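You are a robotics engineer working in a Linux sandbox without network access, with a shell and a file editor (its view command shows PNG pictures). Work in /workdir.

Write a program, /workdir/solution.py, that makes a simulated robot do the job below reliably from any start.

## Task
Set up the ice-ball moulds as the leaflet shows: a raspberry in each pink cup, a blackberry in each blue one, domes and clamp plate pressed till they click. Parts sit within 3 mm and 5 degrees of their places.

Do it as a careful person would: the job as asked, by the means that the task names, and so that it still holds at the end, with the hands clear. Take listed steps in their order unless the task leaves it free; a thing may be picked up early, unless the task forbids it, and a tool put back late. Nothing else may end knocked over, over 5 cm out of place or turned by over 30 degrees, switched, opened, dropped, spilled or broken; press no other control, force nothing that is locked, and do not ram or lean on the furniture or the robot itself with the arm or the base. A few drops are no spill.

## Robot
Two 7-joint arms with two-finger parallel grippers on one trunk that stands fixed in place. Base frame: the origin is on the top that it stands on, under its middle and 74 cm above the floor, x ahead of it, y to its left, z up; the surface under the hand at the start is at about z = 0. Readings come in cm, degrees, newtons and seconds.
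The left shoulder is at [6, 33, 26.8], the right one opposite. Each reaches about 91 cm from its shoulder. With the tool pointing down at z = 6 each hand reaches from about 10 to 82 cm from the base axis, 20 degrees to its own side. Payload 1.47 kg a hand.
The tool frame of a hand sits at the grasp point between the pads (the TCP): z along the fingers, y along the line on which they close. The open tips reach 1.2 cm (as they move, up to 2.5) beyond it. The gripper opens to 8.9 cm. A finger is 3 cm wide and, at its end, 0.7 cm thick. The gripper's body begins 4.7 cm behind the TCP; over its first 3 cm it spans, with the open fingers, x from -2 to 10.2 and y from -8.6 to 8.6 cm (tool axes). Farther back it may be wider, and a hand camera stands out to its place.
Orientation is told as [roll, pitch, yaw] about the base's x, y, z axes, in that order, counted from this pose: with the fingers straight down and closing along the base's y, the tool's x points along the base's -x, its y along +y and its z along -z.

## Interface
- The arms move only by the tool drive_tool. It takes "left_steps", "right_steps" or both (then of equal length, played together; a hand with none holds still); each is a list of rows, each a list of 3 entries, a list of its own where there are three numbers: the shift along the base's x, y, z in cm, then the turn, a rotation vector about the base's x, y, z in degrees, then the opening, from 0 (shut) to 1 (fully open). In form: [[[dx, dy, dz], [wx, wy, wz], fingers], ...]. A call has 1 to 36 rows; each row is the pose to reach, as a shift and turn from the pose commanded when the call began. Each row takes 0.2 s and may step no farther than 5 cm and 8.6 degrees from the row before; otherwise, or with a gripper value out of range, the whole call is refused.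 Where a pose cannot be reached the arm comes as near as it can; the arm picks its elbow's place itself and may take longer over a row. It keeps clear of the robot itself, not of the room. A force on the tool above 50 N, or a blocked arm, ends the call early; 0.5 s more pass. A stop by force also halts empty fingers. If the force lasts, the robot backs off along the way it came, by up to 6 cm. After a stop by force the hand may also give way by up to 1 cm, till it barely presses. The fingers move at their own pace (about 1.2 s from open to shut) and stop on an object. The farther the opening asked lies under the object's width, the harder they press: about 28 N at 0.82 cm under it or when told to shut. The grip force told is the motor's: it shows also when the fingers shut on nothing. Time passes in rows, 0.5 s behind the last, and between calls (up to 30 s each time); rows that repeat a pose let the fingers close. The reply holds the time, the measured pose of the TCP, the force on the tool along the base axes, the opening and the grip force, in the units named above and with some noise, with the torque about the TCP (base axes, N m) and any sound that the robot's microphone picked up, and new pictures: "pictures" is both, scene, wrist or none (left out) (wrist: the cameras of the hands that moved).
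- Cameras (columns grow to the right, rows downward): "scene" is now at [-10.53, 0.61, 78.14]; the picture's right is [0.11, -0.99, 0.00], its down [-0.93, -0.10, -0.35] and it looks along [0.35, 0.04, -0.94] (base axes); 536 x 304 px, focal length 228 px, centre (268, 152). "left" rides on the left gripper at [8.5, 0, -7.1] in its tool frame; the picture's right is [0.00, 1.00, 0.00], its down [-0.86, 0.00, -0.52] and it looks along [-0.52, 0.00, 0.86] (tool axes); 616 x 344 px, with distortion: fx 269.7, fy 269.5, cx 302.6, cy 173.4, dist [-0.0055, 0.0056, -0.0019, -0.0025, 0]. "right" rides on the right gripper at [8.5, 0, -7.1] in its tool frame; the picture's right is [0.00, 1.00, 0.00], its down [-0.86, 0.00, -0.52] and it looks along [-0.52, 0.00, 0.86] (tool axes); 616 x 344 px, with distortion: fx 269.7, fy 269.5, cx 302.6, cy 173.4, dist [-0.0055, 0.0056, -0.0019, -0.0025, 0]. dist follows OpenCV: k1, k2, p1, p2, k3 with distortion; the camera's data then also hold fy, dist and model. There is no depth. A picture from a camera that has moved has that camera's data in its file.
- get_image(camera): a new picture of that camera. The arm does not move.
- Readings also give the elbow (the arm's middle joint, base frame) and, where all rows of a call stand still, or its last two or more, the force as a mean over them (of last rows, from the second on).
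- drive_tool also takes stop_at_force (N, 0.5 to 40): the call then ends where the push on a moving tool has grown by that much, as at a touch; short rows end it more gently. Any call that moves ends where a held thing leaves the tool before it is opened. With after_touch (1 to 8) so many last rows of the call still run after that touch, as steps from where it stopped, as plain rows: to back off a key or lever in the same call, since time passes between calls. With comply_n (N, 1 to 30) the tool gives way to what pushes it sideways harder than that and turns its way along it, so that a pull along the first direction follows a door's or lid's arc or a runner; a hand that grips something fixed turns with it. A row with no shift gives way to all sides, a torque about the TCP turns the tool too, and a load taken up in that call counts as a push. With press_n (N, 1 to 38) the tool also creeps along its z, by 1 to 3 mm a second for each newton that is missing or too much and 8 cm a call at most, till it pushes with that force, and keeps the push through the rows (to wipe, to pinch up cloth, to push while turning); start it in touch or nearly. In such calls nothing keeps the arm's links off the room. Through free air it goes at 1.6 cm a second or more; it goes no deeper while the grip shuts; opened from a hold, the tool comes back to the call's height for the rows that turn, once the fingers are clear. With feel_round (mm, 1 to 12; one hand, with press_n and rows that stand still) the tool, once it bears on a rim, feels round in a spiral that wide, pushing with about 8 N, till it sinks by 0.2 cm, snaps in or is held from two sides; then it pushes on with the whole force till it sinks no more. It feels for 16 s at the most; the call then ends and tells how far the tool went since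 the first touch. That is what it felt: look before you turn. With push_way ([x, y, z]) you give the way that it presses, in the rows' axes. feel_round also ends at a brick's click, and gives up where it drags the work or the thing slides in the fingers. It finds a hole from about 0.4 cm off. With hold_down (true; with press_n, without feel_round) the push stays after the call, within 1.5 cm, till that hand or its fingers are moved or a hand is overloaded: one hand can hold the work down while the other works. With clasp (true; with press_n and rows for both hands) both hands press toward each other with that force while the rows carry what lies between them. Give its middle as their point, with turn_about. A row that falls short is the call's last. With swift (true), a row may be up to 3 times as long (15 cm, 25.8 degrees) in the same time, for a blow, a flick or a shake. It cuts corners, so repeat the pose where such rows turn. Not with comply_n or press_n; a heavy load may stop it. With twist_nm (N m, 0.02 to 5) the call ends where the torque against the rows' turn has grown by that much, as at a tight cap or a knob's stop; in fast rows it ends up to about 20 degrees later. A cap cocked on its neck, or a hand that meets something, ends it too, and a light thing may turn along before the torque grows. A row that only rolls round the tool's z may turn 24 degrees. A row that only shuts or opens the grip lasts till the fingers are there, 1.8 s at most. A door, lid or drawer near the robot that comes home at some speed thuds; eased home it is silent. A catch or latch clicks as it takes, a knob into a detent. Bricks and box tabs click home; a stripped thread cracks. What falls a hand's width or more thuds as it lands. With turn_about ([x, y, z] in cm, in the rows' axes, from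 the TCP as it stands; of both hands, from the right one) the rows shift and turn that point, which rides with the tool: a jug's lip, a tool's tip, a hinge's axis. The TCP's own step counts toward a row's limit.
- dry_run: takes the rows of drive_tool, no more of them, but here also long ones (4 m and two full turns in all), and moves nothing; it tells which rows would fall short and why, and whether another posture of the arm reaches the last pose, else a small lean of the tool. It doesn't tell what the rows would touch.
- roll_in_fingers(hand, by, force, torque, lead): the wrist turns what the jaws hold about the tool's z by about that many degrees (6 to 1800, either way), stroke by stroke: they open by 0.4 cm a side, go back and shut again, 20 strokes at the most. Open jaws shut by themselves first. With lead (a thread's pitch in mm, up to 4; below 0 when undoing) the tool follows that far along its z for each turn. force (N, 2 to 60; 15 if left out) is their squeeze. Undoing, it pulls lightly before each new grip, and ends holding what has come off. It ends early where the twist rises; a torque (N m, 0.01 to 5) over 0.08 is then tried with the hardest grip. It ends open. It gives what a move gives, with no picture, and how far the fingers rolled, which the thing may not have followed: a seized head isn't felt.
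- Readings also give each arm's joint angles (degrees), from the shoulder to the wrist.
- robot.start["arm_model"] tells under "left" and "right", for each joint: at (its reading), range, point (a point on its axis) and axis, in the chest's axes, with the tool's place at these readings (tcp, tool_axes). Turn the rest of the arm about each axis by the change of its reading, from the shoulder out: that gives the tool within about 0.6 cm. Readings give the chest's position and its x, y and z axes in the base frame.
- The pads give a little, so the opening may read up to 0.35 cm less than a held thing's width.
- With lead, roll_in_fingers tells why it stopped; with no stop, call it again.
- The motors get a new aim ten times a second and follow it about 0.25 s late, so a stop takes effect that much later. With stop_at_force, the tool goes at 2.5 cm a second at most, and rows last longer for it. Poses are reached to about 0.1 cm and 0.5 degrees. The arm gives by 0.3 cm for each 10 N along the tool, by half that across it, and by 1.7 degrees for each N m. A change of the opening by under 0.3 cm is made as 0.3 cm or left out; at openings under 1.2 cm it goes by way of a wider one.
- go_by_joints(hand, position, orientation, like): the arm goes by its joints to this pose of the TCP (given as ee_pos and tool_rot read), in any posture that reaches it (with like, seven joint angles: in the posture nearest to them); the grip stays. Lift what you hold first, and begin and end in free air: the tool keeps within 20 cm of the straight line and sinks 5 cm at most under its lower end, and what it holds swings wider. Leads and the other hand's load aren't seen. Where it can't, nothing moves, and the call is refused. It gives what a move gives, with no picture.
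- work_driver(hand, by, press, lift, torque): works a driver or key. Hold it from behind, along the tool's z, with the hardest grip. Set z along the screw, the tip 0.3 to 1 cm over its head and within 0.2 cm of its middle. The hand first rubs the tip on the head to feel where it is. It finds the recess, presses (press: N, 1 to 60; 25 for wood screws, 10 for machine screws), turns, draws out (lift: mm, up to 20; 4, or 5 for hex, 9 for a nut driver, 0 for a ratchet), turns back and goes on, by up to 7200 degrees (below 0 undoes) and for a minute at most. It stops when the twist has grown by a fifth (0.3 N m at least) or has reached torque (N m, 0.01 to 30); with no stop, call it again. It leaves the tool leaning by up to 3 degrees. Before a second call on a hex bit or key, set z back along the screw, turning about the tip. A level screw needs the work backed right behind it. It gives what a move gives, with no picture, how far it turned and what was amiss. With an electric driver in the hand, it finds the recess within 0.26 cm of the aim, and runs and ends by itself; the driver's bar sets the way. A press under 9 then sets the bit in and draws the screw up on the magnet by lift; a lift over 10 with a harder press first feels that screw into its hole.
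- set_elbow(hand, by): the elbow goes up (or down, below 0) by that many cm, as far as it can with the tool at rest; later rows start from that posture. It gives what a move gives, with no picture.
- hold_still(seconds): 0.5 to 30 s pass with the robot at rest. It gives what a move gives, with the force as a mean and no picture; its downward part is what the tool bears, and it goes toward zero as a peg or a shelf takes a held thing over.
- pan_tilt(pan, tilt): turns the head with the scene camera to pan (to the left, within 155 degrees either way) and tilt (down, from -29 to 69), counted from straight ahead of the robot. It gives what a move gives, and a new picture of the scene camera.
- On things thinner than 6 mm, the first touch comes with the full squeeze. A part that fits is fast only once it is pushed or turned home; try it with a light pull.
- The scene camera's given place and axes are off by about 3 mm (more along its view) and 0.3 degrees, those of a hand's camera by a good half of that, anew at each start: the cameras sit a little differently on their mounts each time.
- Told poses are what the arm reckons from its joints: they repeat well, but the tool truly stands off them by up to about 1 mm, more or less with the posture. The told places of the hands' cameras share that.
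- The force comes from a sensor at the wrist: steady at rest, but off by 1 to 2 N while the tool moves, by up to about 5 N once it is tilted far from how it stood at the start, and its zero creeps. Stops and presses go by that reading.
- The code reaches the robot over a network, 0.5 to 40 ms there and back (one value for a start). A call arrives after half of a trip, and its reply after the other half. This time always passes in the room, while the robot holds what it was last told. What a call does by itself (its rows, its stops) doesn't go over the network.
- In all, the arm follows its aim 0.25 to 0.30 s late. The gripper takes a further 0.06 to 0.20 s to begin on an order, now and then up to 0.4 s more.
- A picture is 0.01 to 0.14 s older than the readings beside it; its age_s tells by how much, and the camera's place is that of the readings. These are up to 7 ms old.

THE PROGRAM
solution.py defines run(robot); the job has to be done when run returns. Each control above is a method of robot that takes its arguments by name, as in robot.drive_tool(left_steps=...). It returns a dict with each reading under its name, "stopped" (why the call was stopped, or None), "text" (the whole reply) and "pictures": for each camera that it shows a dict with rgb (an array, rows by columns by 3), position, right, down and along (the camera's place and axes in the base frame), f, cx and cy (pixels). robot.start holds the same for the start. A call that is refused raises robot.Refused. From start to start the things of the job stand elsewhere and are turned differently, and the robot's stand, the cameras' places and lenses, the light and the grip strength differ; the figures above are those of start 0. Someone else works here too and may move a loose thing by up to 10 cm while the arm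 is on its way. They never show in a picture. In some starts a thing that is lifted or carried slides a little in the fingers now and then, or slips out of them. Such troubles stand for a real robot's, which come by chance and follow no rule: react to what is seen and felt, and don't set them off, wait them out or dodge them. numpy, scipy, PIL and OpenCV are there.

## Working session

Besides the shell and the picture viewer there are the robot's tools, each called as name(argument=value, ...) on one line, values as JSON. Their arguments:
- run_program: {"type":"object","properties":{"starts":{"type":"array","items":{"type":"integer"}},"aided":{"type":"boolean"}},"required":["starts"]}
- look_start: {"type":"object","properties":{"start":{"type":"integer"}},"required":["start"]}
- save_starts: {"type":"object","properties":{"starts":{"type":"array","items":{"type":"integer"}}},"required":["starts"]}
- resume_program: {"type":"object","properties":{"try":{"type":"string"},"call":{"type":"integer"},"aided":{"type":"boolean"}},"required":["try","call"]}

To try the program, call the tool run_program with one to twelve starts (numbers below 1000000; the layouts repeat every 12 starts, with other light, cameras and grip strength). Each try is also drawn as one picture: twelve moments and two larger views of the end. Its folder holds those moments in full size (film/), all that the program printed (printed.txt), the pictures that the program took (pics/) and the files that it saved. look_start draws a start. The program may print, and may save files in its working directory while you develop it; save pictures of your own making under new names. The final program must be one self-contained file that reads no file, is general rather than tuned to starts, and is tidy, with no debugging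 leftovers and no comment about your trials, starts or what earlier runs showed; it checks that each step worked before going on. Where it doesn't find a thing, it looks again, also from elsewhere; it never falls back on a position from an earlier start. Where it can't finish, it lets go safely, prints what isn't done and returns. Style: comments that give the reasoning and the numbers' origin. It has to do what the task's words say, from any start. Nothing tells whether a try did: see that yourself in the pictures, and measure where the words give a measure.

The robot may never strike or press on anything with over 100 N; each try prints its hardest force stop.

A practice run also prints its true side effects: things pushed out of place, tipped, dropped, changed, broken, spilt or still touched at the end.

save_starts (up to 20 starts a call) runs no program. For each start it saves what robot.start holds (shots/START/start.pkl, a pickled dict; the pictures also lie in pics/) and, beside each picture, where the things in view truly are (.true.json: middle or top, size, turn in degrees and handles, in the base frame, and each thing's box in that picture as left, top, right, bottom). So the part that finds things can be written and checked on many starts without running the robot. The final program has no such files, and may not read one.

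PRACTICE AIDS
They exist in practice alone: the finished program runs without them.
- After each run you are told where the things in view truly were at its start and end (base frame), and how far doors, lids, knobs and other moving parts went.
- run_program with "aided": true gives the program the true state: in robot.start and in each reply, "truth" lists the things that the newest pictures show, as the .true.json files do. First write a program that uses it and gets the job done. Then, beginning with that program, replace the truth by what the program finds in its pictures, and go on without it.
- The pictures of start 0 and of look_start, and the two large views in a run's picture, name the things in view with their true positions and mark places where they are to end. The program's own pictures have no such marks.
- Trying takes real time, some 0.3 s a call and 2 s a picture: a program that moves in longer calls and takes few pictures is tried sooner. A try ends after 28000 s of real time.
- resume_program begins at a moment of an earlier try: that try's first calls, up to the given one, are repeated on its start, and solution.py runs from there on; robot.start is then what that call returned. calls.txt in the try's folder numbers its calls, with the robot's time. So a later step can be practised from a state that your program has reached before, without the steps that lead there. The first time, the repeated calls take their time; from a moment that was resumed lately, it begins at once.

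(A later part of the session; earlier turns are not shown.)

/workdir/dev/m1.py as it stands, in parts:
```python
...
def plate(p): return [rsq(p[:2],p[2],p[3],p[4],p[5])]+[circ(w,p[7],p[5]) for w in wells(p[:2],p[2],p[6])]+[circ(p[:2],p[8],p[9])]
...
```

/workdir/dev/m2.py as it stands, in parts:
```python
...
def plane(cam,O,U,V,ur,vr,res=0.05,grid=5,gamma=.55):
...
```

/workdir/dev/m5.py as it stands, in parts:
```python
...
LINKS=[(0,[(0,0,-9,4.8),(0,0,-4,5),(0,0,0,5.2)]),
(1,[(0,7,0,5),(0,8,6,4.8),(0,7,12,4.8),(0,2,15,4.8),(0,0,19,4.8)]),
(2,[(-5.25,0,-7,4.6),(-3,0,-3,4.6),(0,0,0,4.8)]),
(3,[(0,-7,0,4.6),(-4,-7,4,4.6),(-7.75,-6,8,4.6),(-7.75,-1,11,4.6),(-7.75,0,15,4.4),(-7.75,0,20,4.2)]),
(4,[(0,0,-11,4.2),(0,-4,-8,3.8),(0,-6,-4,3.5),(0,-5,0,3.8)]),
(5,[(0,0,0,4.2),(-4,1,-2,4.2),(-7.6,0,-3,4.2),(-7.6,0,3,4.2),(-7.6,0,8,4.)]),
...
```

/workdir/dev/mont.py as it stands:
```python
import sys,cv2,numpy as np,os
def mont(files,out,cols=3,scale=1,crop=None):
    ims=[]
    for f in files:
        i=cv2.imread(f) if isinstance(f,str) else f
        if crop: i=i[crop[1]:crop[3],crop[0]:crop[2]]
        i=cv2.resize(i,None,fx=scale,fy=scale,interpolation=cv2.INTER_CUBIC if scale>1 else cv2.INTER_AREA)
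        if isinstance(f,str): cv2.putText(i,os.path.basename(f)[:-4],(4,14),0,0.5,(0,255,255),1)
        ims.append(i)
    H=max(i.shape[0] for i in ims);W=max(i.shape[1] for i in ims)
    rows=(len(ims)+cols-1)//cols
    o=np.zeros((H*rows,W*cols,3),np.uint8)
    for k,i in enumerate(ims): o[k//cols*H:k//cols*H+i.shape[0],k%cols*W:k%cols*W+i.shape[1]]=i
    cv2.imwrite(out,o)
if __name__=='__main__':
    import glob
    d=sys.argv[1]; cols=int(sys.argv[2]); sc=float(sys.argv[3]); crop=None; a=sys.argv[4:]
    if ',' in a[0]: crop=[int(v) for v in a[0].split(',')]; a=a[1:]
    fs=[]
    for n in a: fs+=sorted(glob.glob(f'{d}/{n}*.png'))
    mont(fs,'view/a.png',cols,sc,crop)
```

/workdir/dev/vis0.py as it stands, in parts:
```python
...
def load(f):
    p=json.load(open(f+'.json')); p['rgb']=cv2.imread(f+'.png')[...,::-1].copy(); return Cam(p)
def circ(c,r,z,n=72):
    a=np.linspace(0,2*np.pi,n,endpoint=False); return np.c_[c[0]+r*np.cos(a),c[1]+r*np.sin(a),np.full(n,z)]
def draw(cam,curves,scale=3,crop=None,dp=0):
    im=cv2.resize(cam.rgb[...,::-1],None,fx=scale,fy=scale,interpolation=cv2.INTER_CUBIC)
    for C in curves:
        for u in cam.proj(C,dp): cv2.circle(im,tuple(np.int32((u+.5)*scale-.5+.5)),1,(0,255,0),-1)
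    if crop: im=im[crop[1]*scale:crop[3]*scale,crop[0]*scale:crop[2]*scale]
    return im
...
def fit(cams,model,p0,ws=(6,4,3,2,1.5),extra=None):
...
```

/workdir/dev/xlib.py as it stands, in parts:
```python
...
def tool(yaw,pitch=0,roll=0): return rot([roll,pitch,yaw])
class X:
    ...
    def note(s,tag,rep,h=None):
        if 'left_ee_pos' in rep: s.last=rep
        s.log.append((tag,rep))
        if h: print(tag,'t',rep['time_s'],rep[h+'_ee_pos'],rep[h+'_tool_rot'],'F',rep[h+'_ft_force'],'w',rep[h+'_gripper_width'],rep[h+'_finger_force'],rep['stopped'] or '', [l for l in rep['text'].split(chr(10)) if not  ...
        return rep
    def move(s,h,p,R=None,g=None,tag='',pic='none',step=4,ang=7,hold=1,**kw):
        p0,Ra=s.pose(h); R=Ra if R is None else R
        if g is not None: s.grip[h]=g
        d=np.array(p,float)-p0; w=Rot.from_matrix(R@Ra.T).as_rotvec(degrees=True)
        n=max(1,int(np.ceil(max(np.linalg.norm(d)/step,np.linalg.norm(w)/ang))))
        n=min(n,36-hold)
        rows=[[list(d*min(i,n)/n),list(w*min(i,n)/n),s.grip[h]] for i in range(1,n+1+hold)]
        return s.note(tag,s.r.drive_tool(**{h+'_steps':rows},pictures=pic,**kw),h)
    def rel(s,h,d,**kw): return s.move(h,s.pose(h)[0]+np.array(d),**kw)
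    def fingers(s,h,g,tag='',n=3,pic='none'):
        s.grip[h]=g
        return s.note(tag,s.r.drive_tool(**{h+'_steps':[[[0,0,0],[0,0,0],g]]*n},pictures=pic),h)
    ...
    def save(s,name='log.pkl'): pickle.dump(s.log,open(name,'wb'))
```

```bash
cd /workdir; sed -E "s/; the commanded pose now.*//; s/\['stops so far[^]]*\]//; s/the force on the tool changed by as much as was asked/touch/; s/\] \[[-0-9., ]*\] F/] F/" runs/006_start2/printed.txt | cut -c1-190 | sed -n '86,175p' | grep -v 'large ' | awk '!/frosted dome \[28.0/ || !s++'; grep -m1 -o "row 7 (row 7.*" runs/006_start2/printed.txt | cut -c1-400
```

```text
open t 133.1 [19.26, 1.55, 6.17] F [0.1, 0.1, -0.1] w 2.73 0.0  
 t 134.4 [19.2, 1.54, 15.15] F [0.5, 0.0, -0.1] w 2.73 0.1  
 t 137.4 [33.01, 40.01, 24.96] F [0.3, -0.1, 0.3] w 2.73 0.0  
 t 139.7 [27.65, -8.88, 14.96] F [0.4, -0.3, 0.4] w 4.47 0.1  
 t 141.1 [27.69, -8.97, 5.45] F [0.2, 0.1, 0.2] w 4.47 0.0  
grip dome t 142.8 [27.68, -8.97, 5.45] F [0.0, 0.1, 0.4] w 2.19 27.5  
 t 144.2 [27.69, -8.98, 15.45] F [0.1, 0.0, -0.1] w 2.19 27.7  
 t 145.5 [27.74, 0.75, 14.98] F [0.0, -0.5, -0.1] w 2.19 28.1  
 t 146.7 [27.78, 0.59, 10.18] F [0.3, -0.1, -0.1] w 2.19 27.8  
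dome down t 152.4 [27.74, 0.62, 7.75] F [0.3, -0.2, 0.0] w 2.19 27.6  
     frosted dome [27.8, 0.5, 4.6] -86.0 0 [2.3, 6.9]
dome down t 155.2 [27.77, 0.67, 6.73] F [0.2, 0.0, -0.1] w 2.19 27.8  
     frosted dome [27.8, 0.5, 3.6] -86.0 0 [1.2, 5.9]
dome down t 158.1 [27.82, 0.74, 6.08] F [-0.7, -0.1, 2.4] w 2.19 28.3 stopped in row 11 (right hand): touch
     frosted dome [27.9, 0.7, 2.9] -86.0 0 [0.6, 5.2]
dome down t 160.1 [27.83, 0.83, 6.0] F [-0.5, 0.6, 2.5] w 2.19 28.5 stopped in row 7 (right hand): touch
     frosted dome [27.9, 0.7, 2.8] -85.0 0 [0.5, 5.2]
dome down t 161.7 [27.88, 0.78, 5.96] F [-0.6, 1.1, 3.1] w 2.19 28.4 stopped in row 5 (right hand): touch
     frosted dome [27.9, 0.7, 2.8] -85.0 0 [0.5, 5.1]
 t 163.3 [27.84, 0.77, 5.9] F [0.3, -0.1, 0.1] w 4.44 0.0  
 t 164.4 [27.87, 0.72, 12.9] F [0.3, 0.1, 0.1] w 4.44 0.1  
     frosted dome [27.9, 0.7, 2.9] -86.0 0 [0.6, 5.2]
 t 166.6 [29.54, -23.5, 14.95] F [0.1, 0.1, 0.2] w 4.44 0.0  
 t 167.9 [29.62, -23.44, 5.42] F [0.1, 0.0, 0.3] w 4.44 0.1  
grip dome t 170.1 [29.61, -23.44, 5.41] F [0.1, 0.0, 0.1] w 0.0 23.1  
 t 171.4 [29.6, -23.46, 15.42] F [0.1, -0.1, 0.2] w 0.0 22.7  
 t 174.0 [20.24, 10.16, 15.04] F [0.0, 0.1, 0.2] w 0.0 22.9  
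 t 175.1 [20.17, 10.07, 10.16] F [-0.1, 0.0, 0.3] w 0.0 23.0  
dome down t 180.9 [20.21, 10.07, 7.73] F [0.1, 0.1, 0.2] w 0.0 22.9  
     frosted dome [27.9, 0.7, 2.9] -86.0 0 [0.6, 5.2]
dome down t 183.7 [20.24, 10.09, 6.62] F [0.2, -0.1, 0.2] w 0.0 22.7  
     frosted dome [27.9, 0.7, 2.9] -86.0 0 [0.6, 5.2]
dome down t 186.4 [20.25, 10.1, 5.79] F [0.3, -0.8, 2.8] w 0.0 22.6  
     frosted dome [27.9, 0.7, 2.9] -86.0 0 [0.6, 5.2]
dome down t 187.9 [20.26, 10.16, 5.79] F [0.2, -0.9, 2.9] w 0.0 22.0 stopped in row 5 (right hand): touch
     frosted dome [27.9, 0.7, 2.9] -86.0 0 [0.6, 5.2]
dome down t 189.5 [20.27, 10.15, 5.8] F [0.2, -0.5, 2.7] w 0.0 22.6 stopped in row 5 (right hand): touch
     frosted dome [27.9, 0.7, 2.9] -86.0 0 [0.6, 5.2]
 t 191.6 [20.21, 10.11, 5.7] F [-1.2, 0.8, -0.7] w 4.44 0.0  
 t 192.8 [20.21, 10.03, 12.72] F [0.2, 0.0, -0.4] w 4.47 0.0  
     frosted dome [28.0, 0.6, 2.9] -86.0 0 [0.6, 5.2]
 t 194.7 [38.98, -4.01, 15.02] F [0.2, -0.2, -0.3] w 4.47 0.1  
 t 195.9 [39.12, -3.63, 9.8] F [-0.2, -0.5, 3.6] w 4.17 1.9 stopped in row 4 (right hand): the force on the tool passed its limit at 82 N (the readings are from after the stop); the commande
grip dome t 197.7 [39.19, -3.58, 9.9] F [0.0, -0.2, 1.3] w 0.96 28.1 stopped in row 1 (right hand): the held thing left the tool; the commanded pose is now the measured one 
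 t 199.0 [39.17, -3.62, 19.9] F [0.0, 0.1, 0.1] w 0.87 27.8  
 t 200.9 [19.44, 1.64, 15.06] F [0.1, -0.1, 0.1] w 0.87 28.2  
 t 202.1 [19.45, 1.53, 10.15] F [0.0, -0.2, 0.2] w 0.87 27.8  
dome down t 207.7 [19.54, 1.56, 7.97] F [0.1, 0.0, 1.3] w 0.87 27.6 stopped in row 25 (right hand): touch
dome down t 209.7 [19.6, 1.68, 7.93] F [0.8, 0.3, 2.9] w 0.84 28.0 stopped in row 7 (right hand): touch
dome down t 211.5 [19.62, 1.68, 7.91] F [-0.3, 0.1, 3.4] w 0.84 27.9 stopped in row 7 (right hand): touch
dome down t 213.3 [19.63, 1.66, 7.91] F [-0.2, -0.1, 3.5] w 0.81 28.0 stopped in row 6 (right hand): touch
dome down t 215.2 [19.6, 1.7, 7.92] F [0.8, 0.0, 3.6] w 0.81 27.7 stopped in row 7 (right hand): touch
 t 216.9 [19.56, 1.52, 7.8] F [0.1, 0.0, 0.3] w 4.44 0.1  
 t 218.1 [19.55, 1.59, 14.79] F [0.2, -0.1, 0.3] w 4.44 0.0  
 t 221.0 [34.2, -39.71, 14.95] F [0.1, -0.1, 0.1] w 4.44 0.1  
 t 222.4 [34.34, -39.76, 3.68] F [0.0, 0.0, 0.3] w 4.44 0.1  
grip plate t 224.2 [34.34, -39.76, 3.68] F [0.2, 0.0, 0.5] w 2.79 28.0  
 t 225.5 [34.37, -39.69, 15.66] F [0.0, -0.1, -0.6] w 2.79 27.8  
 t 228.8 [23.87, 5.4, 15.97] F [0.1, 0.1, -0.3] w 2.79 27.7  
 t 229.8 [23.96, 5.33, 13.0] F [0.0, 0.0, -0.6] w 2.79 27.7  
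plate down t 236.2 [23.92, 5.36, 10.44] F [-1.1, 0.4, 0.1] w 2.79 28.1 stopped in row 29 (right hand): touch
     teal clamp plate [24.0, 5.3, 8.5] 84.0 0 [6.8, 10.2]
plate down t 238.9 [23.93, 5.43, 9.73] F [-1.7, -0.9, 6.6] w 2.79 28.4  
     teal clamp plate [24.1, 5.3, 7.8] 84.0 0 [6.1, 9.5]
plate down t 240.4 [23.93, 5.42, 9.74] F [-0.3, 0.1, 0.6] w 2.79 28.0 stopped in row 5 (right hand): touch
     teal clamp plate [24.1, 5.3, 7.8] 84.0 0 [6.1, 9.5]
plate down t 242.1 [23.93, 5.41, 9.74] F [-0.3, -0.6, 1.3] w 2.79 27.9 stopped in row 6 (right hand): touch
     teal clamp plate [24.1, 5.3, 7.8] 84.0 0 [6.1, 9.5]
plate down t 243.6 [23.94, 5.41, 9.74] F [-0.3, -0.3, 1.2] w 2.79 28.0 stopped in row 5 (right hand): touch
     teal clamp plate [24.1, 5.3, 7.8] 84.0 0 [6.1, 9.5]
 t 245.2 [23.94, 5.41, 9.74] F [0.1, 0.0, 0.3] w 4.47 0.1  
 t 246.3 [23.96, 5.34, 16.73] F [-0.3, -0.1, 0.3] w 4.47 0.1  
     white mould tray [24.0, 5.3, 3.5] -96.0 0 [0.0, 7.1]
     blue mould cup [19.3, 1.5, 2.2] -88.0 0 [0.4, 4.0]
     teal clamp plate [24.1, 5.3, 7.8] 84.0 0 [6.1, 9.5]
row 7 (row 7: the arm would meet the robot's body; short by 3.0 cm and 4.0 degrees)"]
```

```bash
cd /workdir
python3 - <<'E'
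import pickle
log=pickle.load(open('runs/006_start2/log.pkl','rb'))
ks=set()
for t,r in log:
    for k in r:
        if k not in ks and not k.startswith(('left_','right_')): ks.add(k); print(t,'|',k,'|',str(r[k])[:110].replace('\n',' '))
E
grep -c click runs/006_start2/printed.txt; ls runs/006_start2/pics/*.png | xargs -n1 basename | tr '\n' ' ' | sed 's/.png//g; s/_left/L/g; s/_right/R/g'
```

```text
 | stopped | None
 | text | time_s: 2.9 left_ee_pos: [36.05, 29.03, 34.19] left_tool_rot: [0.0, 0.0, -0.1] left_ft_force: [-0.1, -0.3, 0.2
 | time_s | 2.9
 | right joints allow a turn about the tool's z of | [360.0, -70.0]
 | chest position | [0.01, -0.01, 26.8]
 | chest axes | [[1.0, 0.0, 0.0], [0.0, 1.0, 0.0], [0.0, 0.0, 1.0]]
 | head pan, tilt | [2.8, 62.6]
 | truth | [{'name': 'white mould tray', 'centre': [23.9, 5.4, 3.5], 'size': [17.6, 17.6, 7.1], 'yaw': -96.0, 'tilt': 0, 
 | pictures | {}
 | left hand out of reach, approached as far as the arm can | row 7 (row 7: the arm would meet the robot's body; short by 3.0 cm and 4.0 degrees)
 | left joints allow a turn about the tool's z of | [0.0, -280.0]
cup down | stopped in row 9 (left hand) | the force on the tool changed by as much as was asked; the commanded pose now lies on the row's line, as far a
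cup down | stopped in row 10 (left hand) | the force on the tool changed by as much as was asked; the commanded pose now lies on the row's line, as far a
berry down | stopped in row 13 (left hand) | the force on the tool changed by as much as was asked; the commanded pose now lies on the row's line, as far a
dome down | stopped in row 11 (right hand) | the force on the tool changed by as much as was asked; the commanded pose now lies on the row's line, as far a
dome down | stopped in row 7 (right hand) | the force on the tool changed by as much as was asked; the commanded pose now lies on the row's line, as far a
dome down | stopped in row 5 (right hand) | the force on the tool changed by as much as was asked; the commanded pose now lies on the row's line, as far a
 | stops so far | 1, the hardest at 82 N
 | stopped in row 4 (right hand) | the force on the tool passed its limit at 82 N (the readings are from after the stop); the commanded pose is n
grip dome | stopped in row 1 (right hand) | the held thing left the tool; the commanded pose is now the measured one
dome down | stopped in row 25 (right hand) | the force on the tool changed by as much as was asked; the commanded pose now lies on the row's line, as far a
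dome down | stopped in row 6 (right hand) | the force on the tool changed by as much as was asked; the commanded pose now lies on the row's line, as far a
plate down | stopped in row 29 (right hand) | the force on the tool changed by as much as was asked; the commanded pose now lies on the row's line, as far a
0
000L 000R 000_scene 003L 005L 007L 008L 010L 013L 019L 022L 024L 031L 033L 036L 039L 053L 056L 057L 061L 064L 070L 073L 074L 078L 080L 086L 089L 090L 094L 101R 102R 103R 105R 106R 107R 108R 111R 117R 118R 119R 121R 122R 123R 124R 127R 132R 133R 135R 136R 137R 138R 140R 142R 146R 148R 149R 150R 151R 153R 154R 155R 157R 
```

```bash
cd /workdir; grep -n " 137.4 s" runs/006_start2/calls.txt; python3 - <<'E'
s=open('dev/xlib.py').read()
a=s.index("        if h: print(tag"); b=s.index("        return rep")
s=s[:a]+'''        if h and tag: print(tag,rep[h+'_ee_pos'],'F',rep[h+'_ft_force'],'M',rep[h+'_moment'],'w',rep[h+'_gripper_width'],rep[h+'_finger_force'],[l.split('; the commanded')[0].replace('the force on the tool changed by as much as was asked','touch') for l in rep['text'].split(chr(10)) if not l.startswith(('left_','right_','chest','head','time','left joints','right joints'))] or '')
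'''+s[b:]
open('dev/xlib.py','w').write(s)
E
cat > dev/e5.py <<'E'
def run(robot):
    x=X(robot); W=8.88
    def tr(name,at):
        r=x.log[-1][1]
        for t in r.get('truth',[]):
            if name in t['name'] and np.hypot(t['centre'][0]-at[0],t['centre'][1]-at[1])<2: print('    ',t['name'],t['centre'],t['yaw'],t['tilt'],t['foot_top_z'])
    def press(f,n=6,**kw):
        return x.note('press %g'%f,robot.drive_tool(right_steps=[[[0,0,0],[0,0,0],0]]*n,press_n=f,pictures='wrist',**kw),'right')
    c=np.array([23.9,5.4])
    try:
        for k,p,to in [(2,[27.7,-8.9],[20.1,10.1]),(3,[38.9,-4.0],[19.2+.25,1.6])]:
            x.move('right',p+[15],tool(0),g=.5); x.move('right',p+[7.5]); x.move('right',p+[5.4],step=1); x.fingers('right',0,tag='grip dome'); x.rel('right',[0,0,10],pic='wrist')
            x.move('right',to+[15],pic='wrist'); x.move('right',to+[10.6]); x.move('right',to+[10.6],tag='hover',pic='wrist'); tr('dome',to)
            x.rel('right',[0,0,-2.5],tag='dome down',stop_at_force=3,step=.1,pic='wrist'); tr('dome',to)
            for f in (4,8,12,16,20,26,32,38):
                r=press(f); tr('dome',to)
                if 'click' in r['text']: break
            if k==2:
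                x.rel('right',[0,0,.5],tag='pull',stop_at_force=3,step=.05,pic='wrist'); tr('dome',to); tr('cup',to)
                x.rel('right',[0,0,-.5],tag='back',stop_at_force=3,step=.05)
            x.fingers('right',.5); x.rel('right',[0,0,7],pic='wrist'); tr('dome',to); tr('cup',to); tr('berry',to)
        p=[34.3,-39.7]
        x.move('right',p+[15],tool(26),g=.5); x.move('right',p+[6]); x.move('right',p+[3.6],step=1); x.fingers('right',0,tag='grip plate'); x.rel('right',[0,0,12],pic='wrist')
        x.move('right',[*c,16],tool(-6),pic='wrist'); x.move('right',[*c,13],pic='wrist');  x.move('right',[*c,13],tag='hover')
        x.rel('right',[0,0,-3.5],tag='plate down',stop_at_force=3,step=.1,pic='wrist'); tr('plate',c)
        for f in (4,8,12,16,20,26,32,38):
            r=press(f); tr('plate',c)
            if 'click' in r['text']: break
        x.fingers('right',.5); x.rel('right',[0,0,7],pic='wrist'); tr('',c)
    finally:
        x.save()
E
cat dev/xlib.py dev/e5.py > solution.py
```

```text
74:74 137.4 s drive_tool
```

resume_program(try="006_start2", call=74, aided=true)

```text
start 2: the program ran to its end; ended at 249 s after 59 calls; force stops 0; side effects: im berry3 broken; picture: runs/007_start2/film.png
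truly, at the start (base frame, cm): white mould tray middle [23.9, 5.4, 3.5], turned -96.0 degrees; pink mould cup middle [17.5, 21.4, 1.8], turned 161.0 degrees; large raspberry middle [29.7, 45.4, 1.6], turned -68.0 degrees; pink mould cup middle [36.4, 30.9, 1.8], turned -80.0 degrees; large raspberry middle [31.6, 40.6, 1.6], turned -18.0 degrees; blue mould cup middle [20.7, 42.2, 1.8], turned -20.0 degrees; large blackberry middle [36.4, 42.5, 1.6], turned 32.0 degrees; blue mould cup middle [42.3, 17.8, 1.8], turned -123.0 degrees; large blackberry middle [34.5, 47.3, 1.6], turned 82.0 degrees; frosted dome middle [27.7, -8.9, 2.3], turned -86.0 degrees; frosted dome middle [29.6, -23.5, 2.3], turned 72.0 degrees; frosted dome middle [40.6, -20.1, 2.3], turned -94.0 degrees; frosted dome middle [38.9, -4.0, 2.3], turned -178.0 degrees; teal clamp plate middle [34.3, -39.7, 1.7], turned 116.0 degrees; leaflet middle [61.8, 14.8, 13.3], turned -102.0 degrees; square berry dish middle [33.0, 43.9, 0.5], turned -68.0 degrees
truly, at the end (base frame, cm): white mould tray middle [24.1, 5.3, 3.5], turned -96.0 degrees; pink mould cup middle [17.5, 21.4, 1.8], turned 161.0 degrees; large raspberry middle [27.8, 0.7, 1.6], turned -96.0 degrees; pink mould cup middle [20.4, 10.1, 2.2], turned -87.0 degrees; large raspberry middle [20.4, 10.0, 2.3], turned -45.0 degrees; blue mould cup middle [20.7, 42.2, 1.8], turned -20.0 degrees; large blackberry middle [19.4, 1.5, 1.7], turned 53.0 degrees; blue mould cup middle [19.5, 1.6, 2.2], turned -88.0 degrees; large blackberry middle [34.4, 47.3, 1.6], turned 83.0 degrees; frosted dome middle [20.4, 10.1, 5.6], turned -85.0 degrees; frosted dome middle [29.6, -23.5, 2.3], turned 72.0 degrees; frosted dome middle [40.6, -20.1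, 2.3], turned -94.0 degrees; frosted dome middle [35.7, -9.5, 2.3], turned -179.0 degrees; teal clamp plate middle [24.1, 5.3, 7.7], turned 84.0 degrees; square berry dish middle [33.0, 43.9, 0.5], turned -67.0 degrees; leaflet middle [61.8, 14.8, 13.3], turned -102.0 degrees
M [0.0, 0.02, 0.01] w 0.0 22.8 
dome down [19.44, 1.59, 8.09] F [0.0, -0.2, 0.2] M [0.03, -0.01, 0.02] w 0.0 22.6 
press 4 [19.42, 1.54, 7.13] F [0.1, -0.2, 0.2] M [0.03, 0.01, 0.01] w 0.0 23.0 
press 8 [19.53, 1.69, 5.74] F [-0.6, -1.6, 7.2] M [-0.04, 0.02, 0.02] w 0.0 21.8 
press 12 [19.52, 1.71, 5.66] F [-0.7, -2.8, 11.6] M [-0.06, 0.03, 0.03] w 0.0 21.9 
press 16 [19.55, 1.79, 5.49] F [-1.4, -2.7, 14.8] M [-0.02, 0.05, 0.03] w 0.0 22.0 
press 20 [19.56, 1.8, 5.26] F [-2.0, -4.6, 19.3] M [-0.11, 0.12, 0.03] w 0.0 22.8 
press 26 [19.59, 1.9, 5.01] F [-3.2, -5.7, 24.7] M [-0.13, 0.17, 0.05] w 0.0 21.9 
press 32 [19.6, 1.9, 4.71] F [-2.6, -8.2, 30.8] M [-0.19, 0.16, 0.04] w 0.0 21.8 
press 38 [19.58, 1.94, 4.61] F [-4.0, -10.0, 38.8] M [-0.19, 0.21, 0.05] w 0.0 22.0 
     blue mould cup [19.4, 1.8, 2.2] -88.0 0 [0.4, 4.0]
     large blackberry [19.4, 1.8, 1.7] 53.0 1 [0.6, 2.9]
grip plate [34.32, -39.72, 3.6] F [0.1, 0.3, 0.5] M [-0.07, 0.01, 0.01] w 2.79 27.9 
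hover [23.93, 5.33, 12.95] F [0.0, 0.1, -0.5] M [0.0, 0.0, 0.01] w 2.79 28.0 
plate down [23.86, 5.53, 10.47] F [-0.2, 2.5, 0.4] M [0.1, 0.02, 0.0] w 2.79 27.5 ['stopped in row 28 (right hand): touch']
     teal clamp plate [24.0, 5.4, 8.6] 84.0 0 [6.9, 10.4]
press 4 [23.87, 5.55, 10.4] F [-0.3, 2.7, 3.0] M [0.12, 0.04, 0.02] w 2.79 27.9 
     teal clamp plate [24.0, 5.5, 8.5] 84.0 0 [6.8, 10.3]
press 8 [23.93, 5.51, 9.65] F [-1.4, -2.4, 7.2] M [0.12, -0.02, 0.01] w 2.79 27.6 
     teal clamp plate [24.1, 5.4, 7.8] 84.0 0 [6.1, 9.5]
press 12 [23.93, 5.52, 9.65] F [-2.4, -2.4, 11.6] M [0.03, 0.02, 0.02] w 2.79 28.0 
     teal clamp plate [24.1, 5.4, 7.8] 84.0 0 [6.1, 9.5]
press 16 [23.94, 5.54, 9.64] F [-2.9, -4.1, 14.4] M [-0.03, 0.04, 0.02] w 2.79 28.3 
     teal clamp plate [24.1, 5.4, 7.8] 84.0 0 [6.1, 9.5]
press 20 [23.95, 5.56, 9.63] F [-3.5, -5.3, 18.5] M [-0.08, 0.08, 0.01] w 2.79 27.9 
     teal clamp plate [24.1, 5.5, 7.8] 84.0 0 [6.1, 9.5]
press 26 [23.99, 5.57, 9.54] F [-3.3, -7.6, 24.8] M [-0.21, 0.06, 0.02] w 2.79 27.7 
     teal clamp plate [24.1, 5.5, 7.8] 84.0 0 [6.1, 9.5]
press 32 [24.01, 5.54, 9.01] F [-5.6, -11.7, 31.6] M [-0.24, -0.07, 0.02] w 2.79 27.8 ['heard: snap']
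     teal clamp plate [24.1, 5.4, 7.7] 84.0 0 [6.0, 9.4]
press 38 [24.02, 5.57, 9.01] F [-6.8, -13.9, 36.5] M [-0.27, -0.05, 0.03] w 2.79 27.5 
     teal clamp plate [24.1, 5.5, 7.7] 84.0 0 [6.0, 9.4]
     white mould tray [24.1, 5.3, 3.5] -96.0 0 [0.0, 7.1]
     teal clamp plate [24.1, 5.3, 7.7] 84.0 0 [6.0, 9.4]
```

```bash
cd /workdir; d=$(ls -d runs/* | tail -1); echo $d; cut -c1-260 $d/printed.txt | head -40
```

```text
runs/007_start2
grip dome [27.75, -8.93, 5.42] F [0.1, -0.3, 0.2] M [0.03, 0.01, 0.01] w 2.19 27.6 
hover [20.14, 10.05, 10.59] F [0.1, -0.1, -0.1] M [0.01, 0.01, 0.01] w 2.19 28.1 
     frosted dome [20.2, 10.0, 7.5] -86.0 0 [5.2, 9.8]
dome down [20.1, 10.16, 8.85] F [-0.1, 0.1, 0.8] M [0.04, 0.03, 0.01] w 2.19 27.9 ['stopped in row 20 (right hand): touch']
     frosted dome [20.1, 10.1, 5.7] -86.0 0 [3.4, 8.0]
press 4 [20.1, 10.13, 8.84] F [-0.4, 0.6, 4.0] M [0.01, 0.05, 0.01] w 2.19 28.1 
     frosted dome [20.1, 10.1, 5.7] -86.0 0 [3.4, 8.0]
press 8 [20.13, 10.2, 8.83] F [-1.3, -0.2, 7.8] M [0.0, 0.1, 0.01] w 2.19 28.0 
     frosted dome [20.2, 10.1, 5.7] -86.0 0 [3.4, 8.0]
press 12 [20.14, 10.26, 8.82] F [-1.5, -2.2, 12.0] M [-0.13, 0.06, 0.01] w 2.19 27.8 
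     frosted dome [20.2, 10.2, 5.7] -86.0 0 [3.4, 8.0]
press 16 [20.14, 10.26, 8.73] F [-2.0, -2.6, 14.4] M [-0.13, 0.13, 0.0] w 2.19 27.8 ['heard: snap']
     frosted dome [20.2, 10.2, 5.6] -86.0 0 [3.3, 7.9]
press 20 [20.15, 10.33, 8.7] F [-3.0, -4.8, 21.7] M [-0.26, 0.14, 0.0] w 2.19 27.8 
     frosted dome [20.2, 10.2, 5.6] -86.0 0 [3.3, 7.9]
press 26 [20.15, 10.39, 8.69] F [-2.6, -5.0, 23.4] M [-0.2, 0.13, 0.01] w 2.19 28.0 
     frosted dome [20.2, 10.3, 5.6] -86.0 0 [3.3, 7.9]
press 32 [20.15, 10.44, 8.65] F [-3.0, -7.6, 28.5] M [-0.22, 0.07, 0.01] w 2.19 28.2 
     frosted dome [20.2, 10.3, 5.6] -85.0 0 [3.3, 7.9]
press 38 [20.18, 10.44, 8.43] F [-4.4, -10.6, 38.1] M [-0.48, 0.19, 0.04] w 2.19 28.3 
     frosted dome [20.2, 10.4, 5.6] -85.0 0 [3.3, 7.9]
pull [20.15, 10.37, 8.48] F [-1.0, -2.5, 4.7] M [-0.12, 0.01, 0.0] w 2.19 27.6 ['stopped in row 1 (right hand): touch']
     frosted dome [20.2, 10.3, 5.6] -85.0 0 [3.3, 7.9]
     pink mould cup [20.2, 10.3, 2.2] -87.0 0 [0.4, 4.0]
back [20.15, 10.37, 8.49] F [0.0, -0.1, 1.4] M [0.05, 0.0, 0.01] w 2.19 27.3 ['stopped in row 3 (right hand): touch']
     frosted dome [20.2, 10.3, 5.6] -85.0 0 [3.3, 7.9]
     pink mould cup [20.2, 10.3, 2.2] -87.0 0 [0.4, 4.0]
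     large raspberry [20.2, 10.2, 2.3] -44.0 0 [1.1, 3.4]
grip dome [38.84, -4.0, 5.34] F [0.0, 0.0, 0.2] M [0.0, -0.01, 0.01] w 0.0 23.1 
hover [19.42, 1.56, 10.56] F [0.2, 0.0, 0.2] M [0.0, 0.02, 0.01] w 0.0 22.8 
dome down [19.44, 1.59, 8.09] F [0.0, -0.2, 0.2] M [0.03, -0.01, 0.02] w 0.0 22.6 
press 4 [19.42, 1.54, 7.13] F [0.1, -0.2, 0.2] M [0.03, 0.01, 0.01] w 0.0 23.0 
press 8 [19.53, 1.69, 5.74] F [-0.6, -1.6, 7.2] M [-0.04, 0.02, 0.02] w 0.0 21.8 
press 12 [19.52, 1.71, 5.66] F [-0.7, -2.8, 11.6] M [-0.06, 0.03, 0.03] w 0.0 21.9 
press 16 [19.55, 1.79, 5.49] F [-1.4, -2.7, 14.8] M [-0.02, 0.05, 0.03] w 0.0 22.0 
press 20 [19.56, 1.8, 5.26] F [-2.0, -4.6, 19.3] M [-0.11, 0.12, 0.03] w 0.0 22.8 
press 26 [19.59, 1.9, 5.01] F [-3.2, -5.7, 24.7] M [-0.13, 0.17, 0.05] w 0.0 21.9 
press 32 [19.6, 1.9, 4.71] F [-2.6, -8.2, 30.8] M [-0.19, 0.16, 0.04] w 0.0 21.8 
press 38 [19.58, 1.94, 4.61] F [-4.0, -10.0, 38.8] M [-0.19, 0.21, 0.05] w 0.0 22.0 
     blue mould cup [19.4, 1.8, 2.2] -88.0 0 [0.4, 4.0]
```

```bash
cd /workdir
cat > dev/m6.py <<'E'
import sys; sys.path.insert(0,'dev')
from vis0 import *
from mont import mont
np.set_printoptions(precision=3,suppress=True,linewidth=150)
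D='runs/003_start2/pics/'
cams=[load(D+n+'_right') for n in ['010','011','013']]
def dome(p): return [circ(p[:2],p[2],p[3]),circ(p[:2],p[4],p[5],36)]
p,e,n=fit(cams,dome,[29.4,-23.5,2.8,.8,1.1,4.6],ws=(4,3,2,1.5)); print('dome',p,e,n)
ims=[draw(c,dome(p),4,(240,100,370,235)) for c in cams]
cams=[load(D+n+'_left') for n in ['021','022','023']]
def cup(p): return [circ(p[:2],p[2],p[3]),circ(p[:2],p[4],p[3])]
p,e,n=fit(cams,cup,[36.4,30.9,2.9,3.6,2.55],ws=(4,3,2,1.5)); print('cup',p,e,n)
ims+=[draw(c,cup(p)+[circ(p[:2],2.2,2.9)],4,(240,108,370,243)) for c in cams]
mont(ims,'view/a.png',3)
E
python3 dev/m6.py
```

```text
dome [ 29.356 -23.474   2.768   0.979   1.11    4.365] 0.3467707154029567 255
cup [36.431 30.954  2.834  3.65   2.623] 0.26069516194698816 379
```

View /workdir/view/a.png

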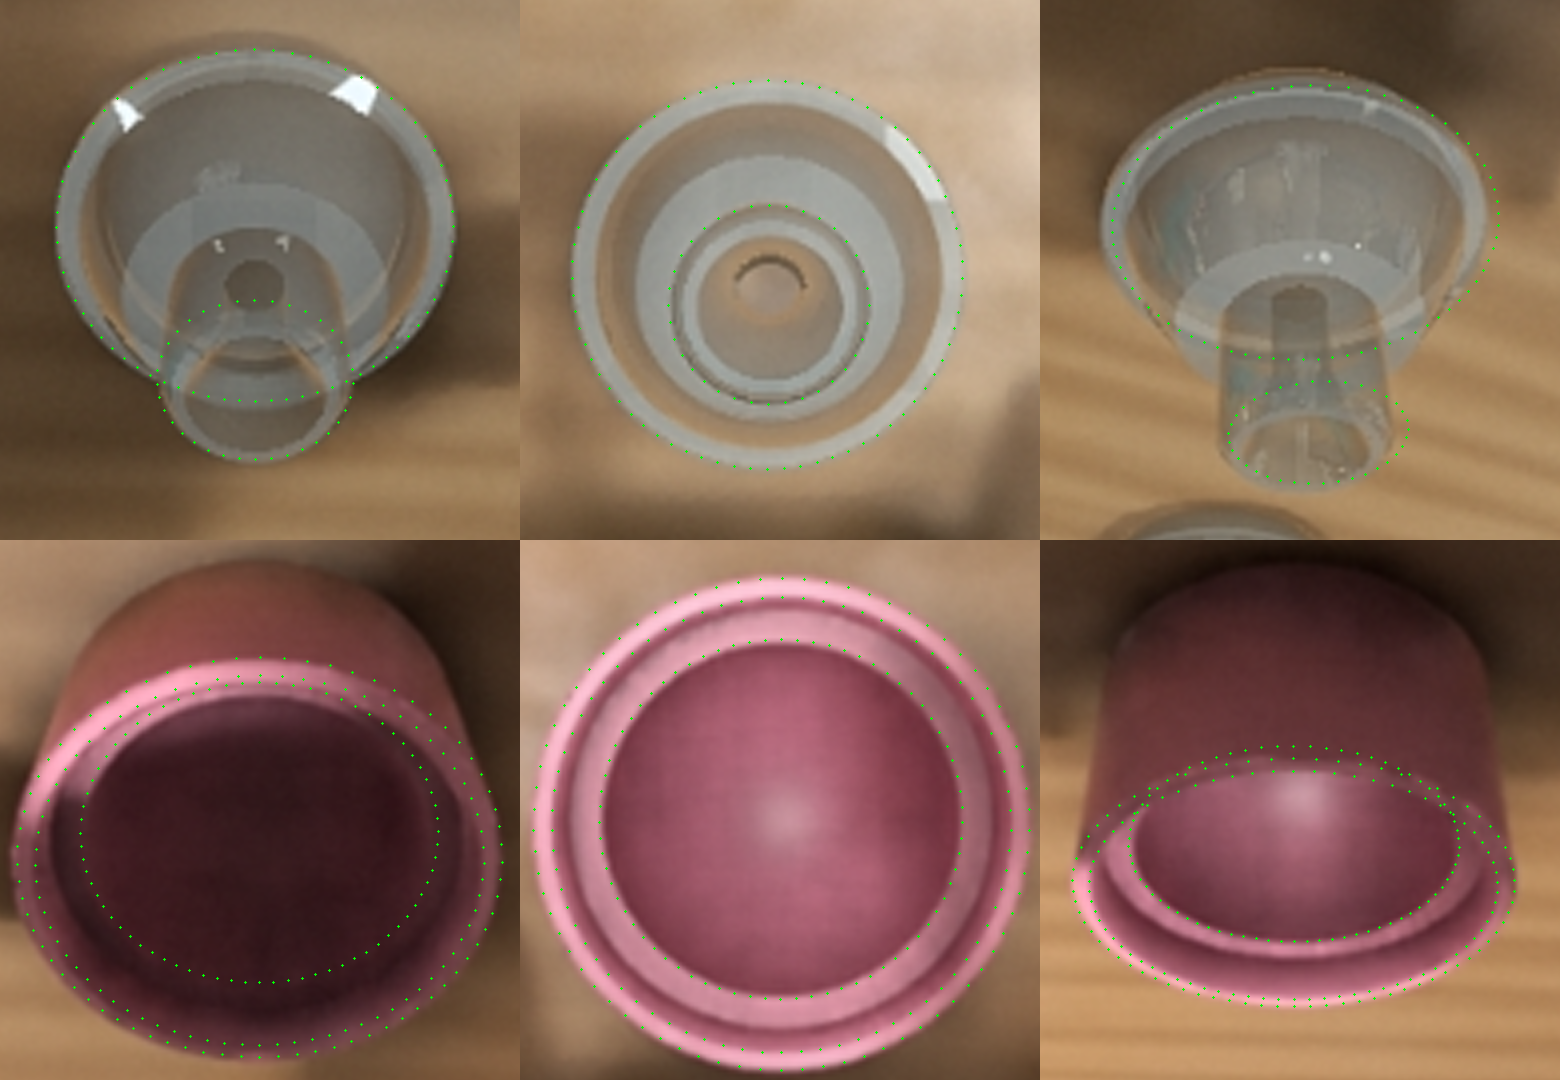

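```bash
cd /workdir
cat > dev/m7.py <<'E'
import sys; sys.path.insert(0,'dev')
from m2 import *
ims=[]
for s,k in [(0,'left'),(1,'left'),(2,'right'),(3,'left'),(4,'right'),(6,'right'),(7,'left'),(8,'right'),(9,'right'),(10,'left'),(11,'right'),(2,'scene')]:
    c=load(f'shots/{s}/pics/000_{k}') if k!='scene' else load('runs/003_start2/pics/031_scene')
    L=[t for t in json.load(open(f'shots/{s}/pics/000_scene.true.json'))['things'] if t['name']=='leaflet'][0]
    a=np.radians(L['yaw']); u=np.array([np.cos(a),np.sin(a),0]); v=np.array([-u[1],u[0],0])
    V=v*9.65+[0,0,26.5]; V/=np.linalg.norm(V)
    ims.append(plane(c,np.array([*L['centre'][:2],0])-v*9.65,u,V,(-23,23),(-2,30),.1,grid=5,gamma=.8))
mont(ims,'view/a.png',4)
E
python3 dev/m7.py
```

```text
(no output)
```

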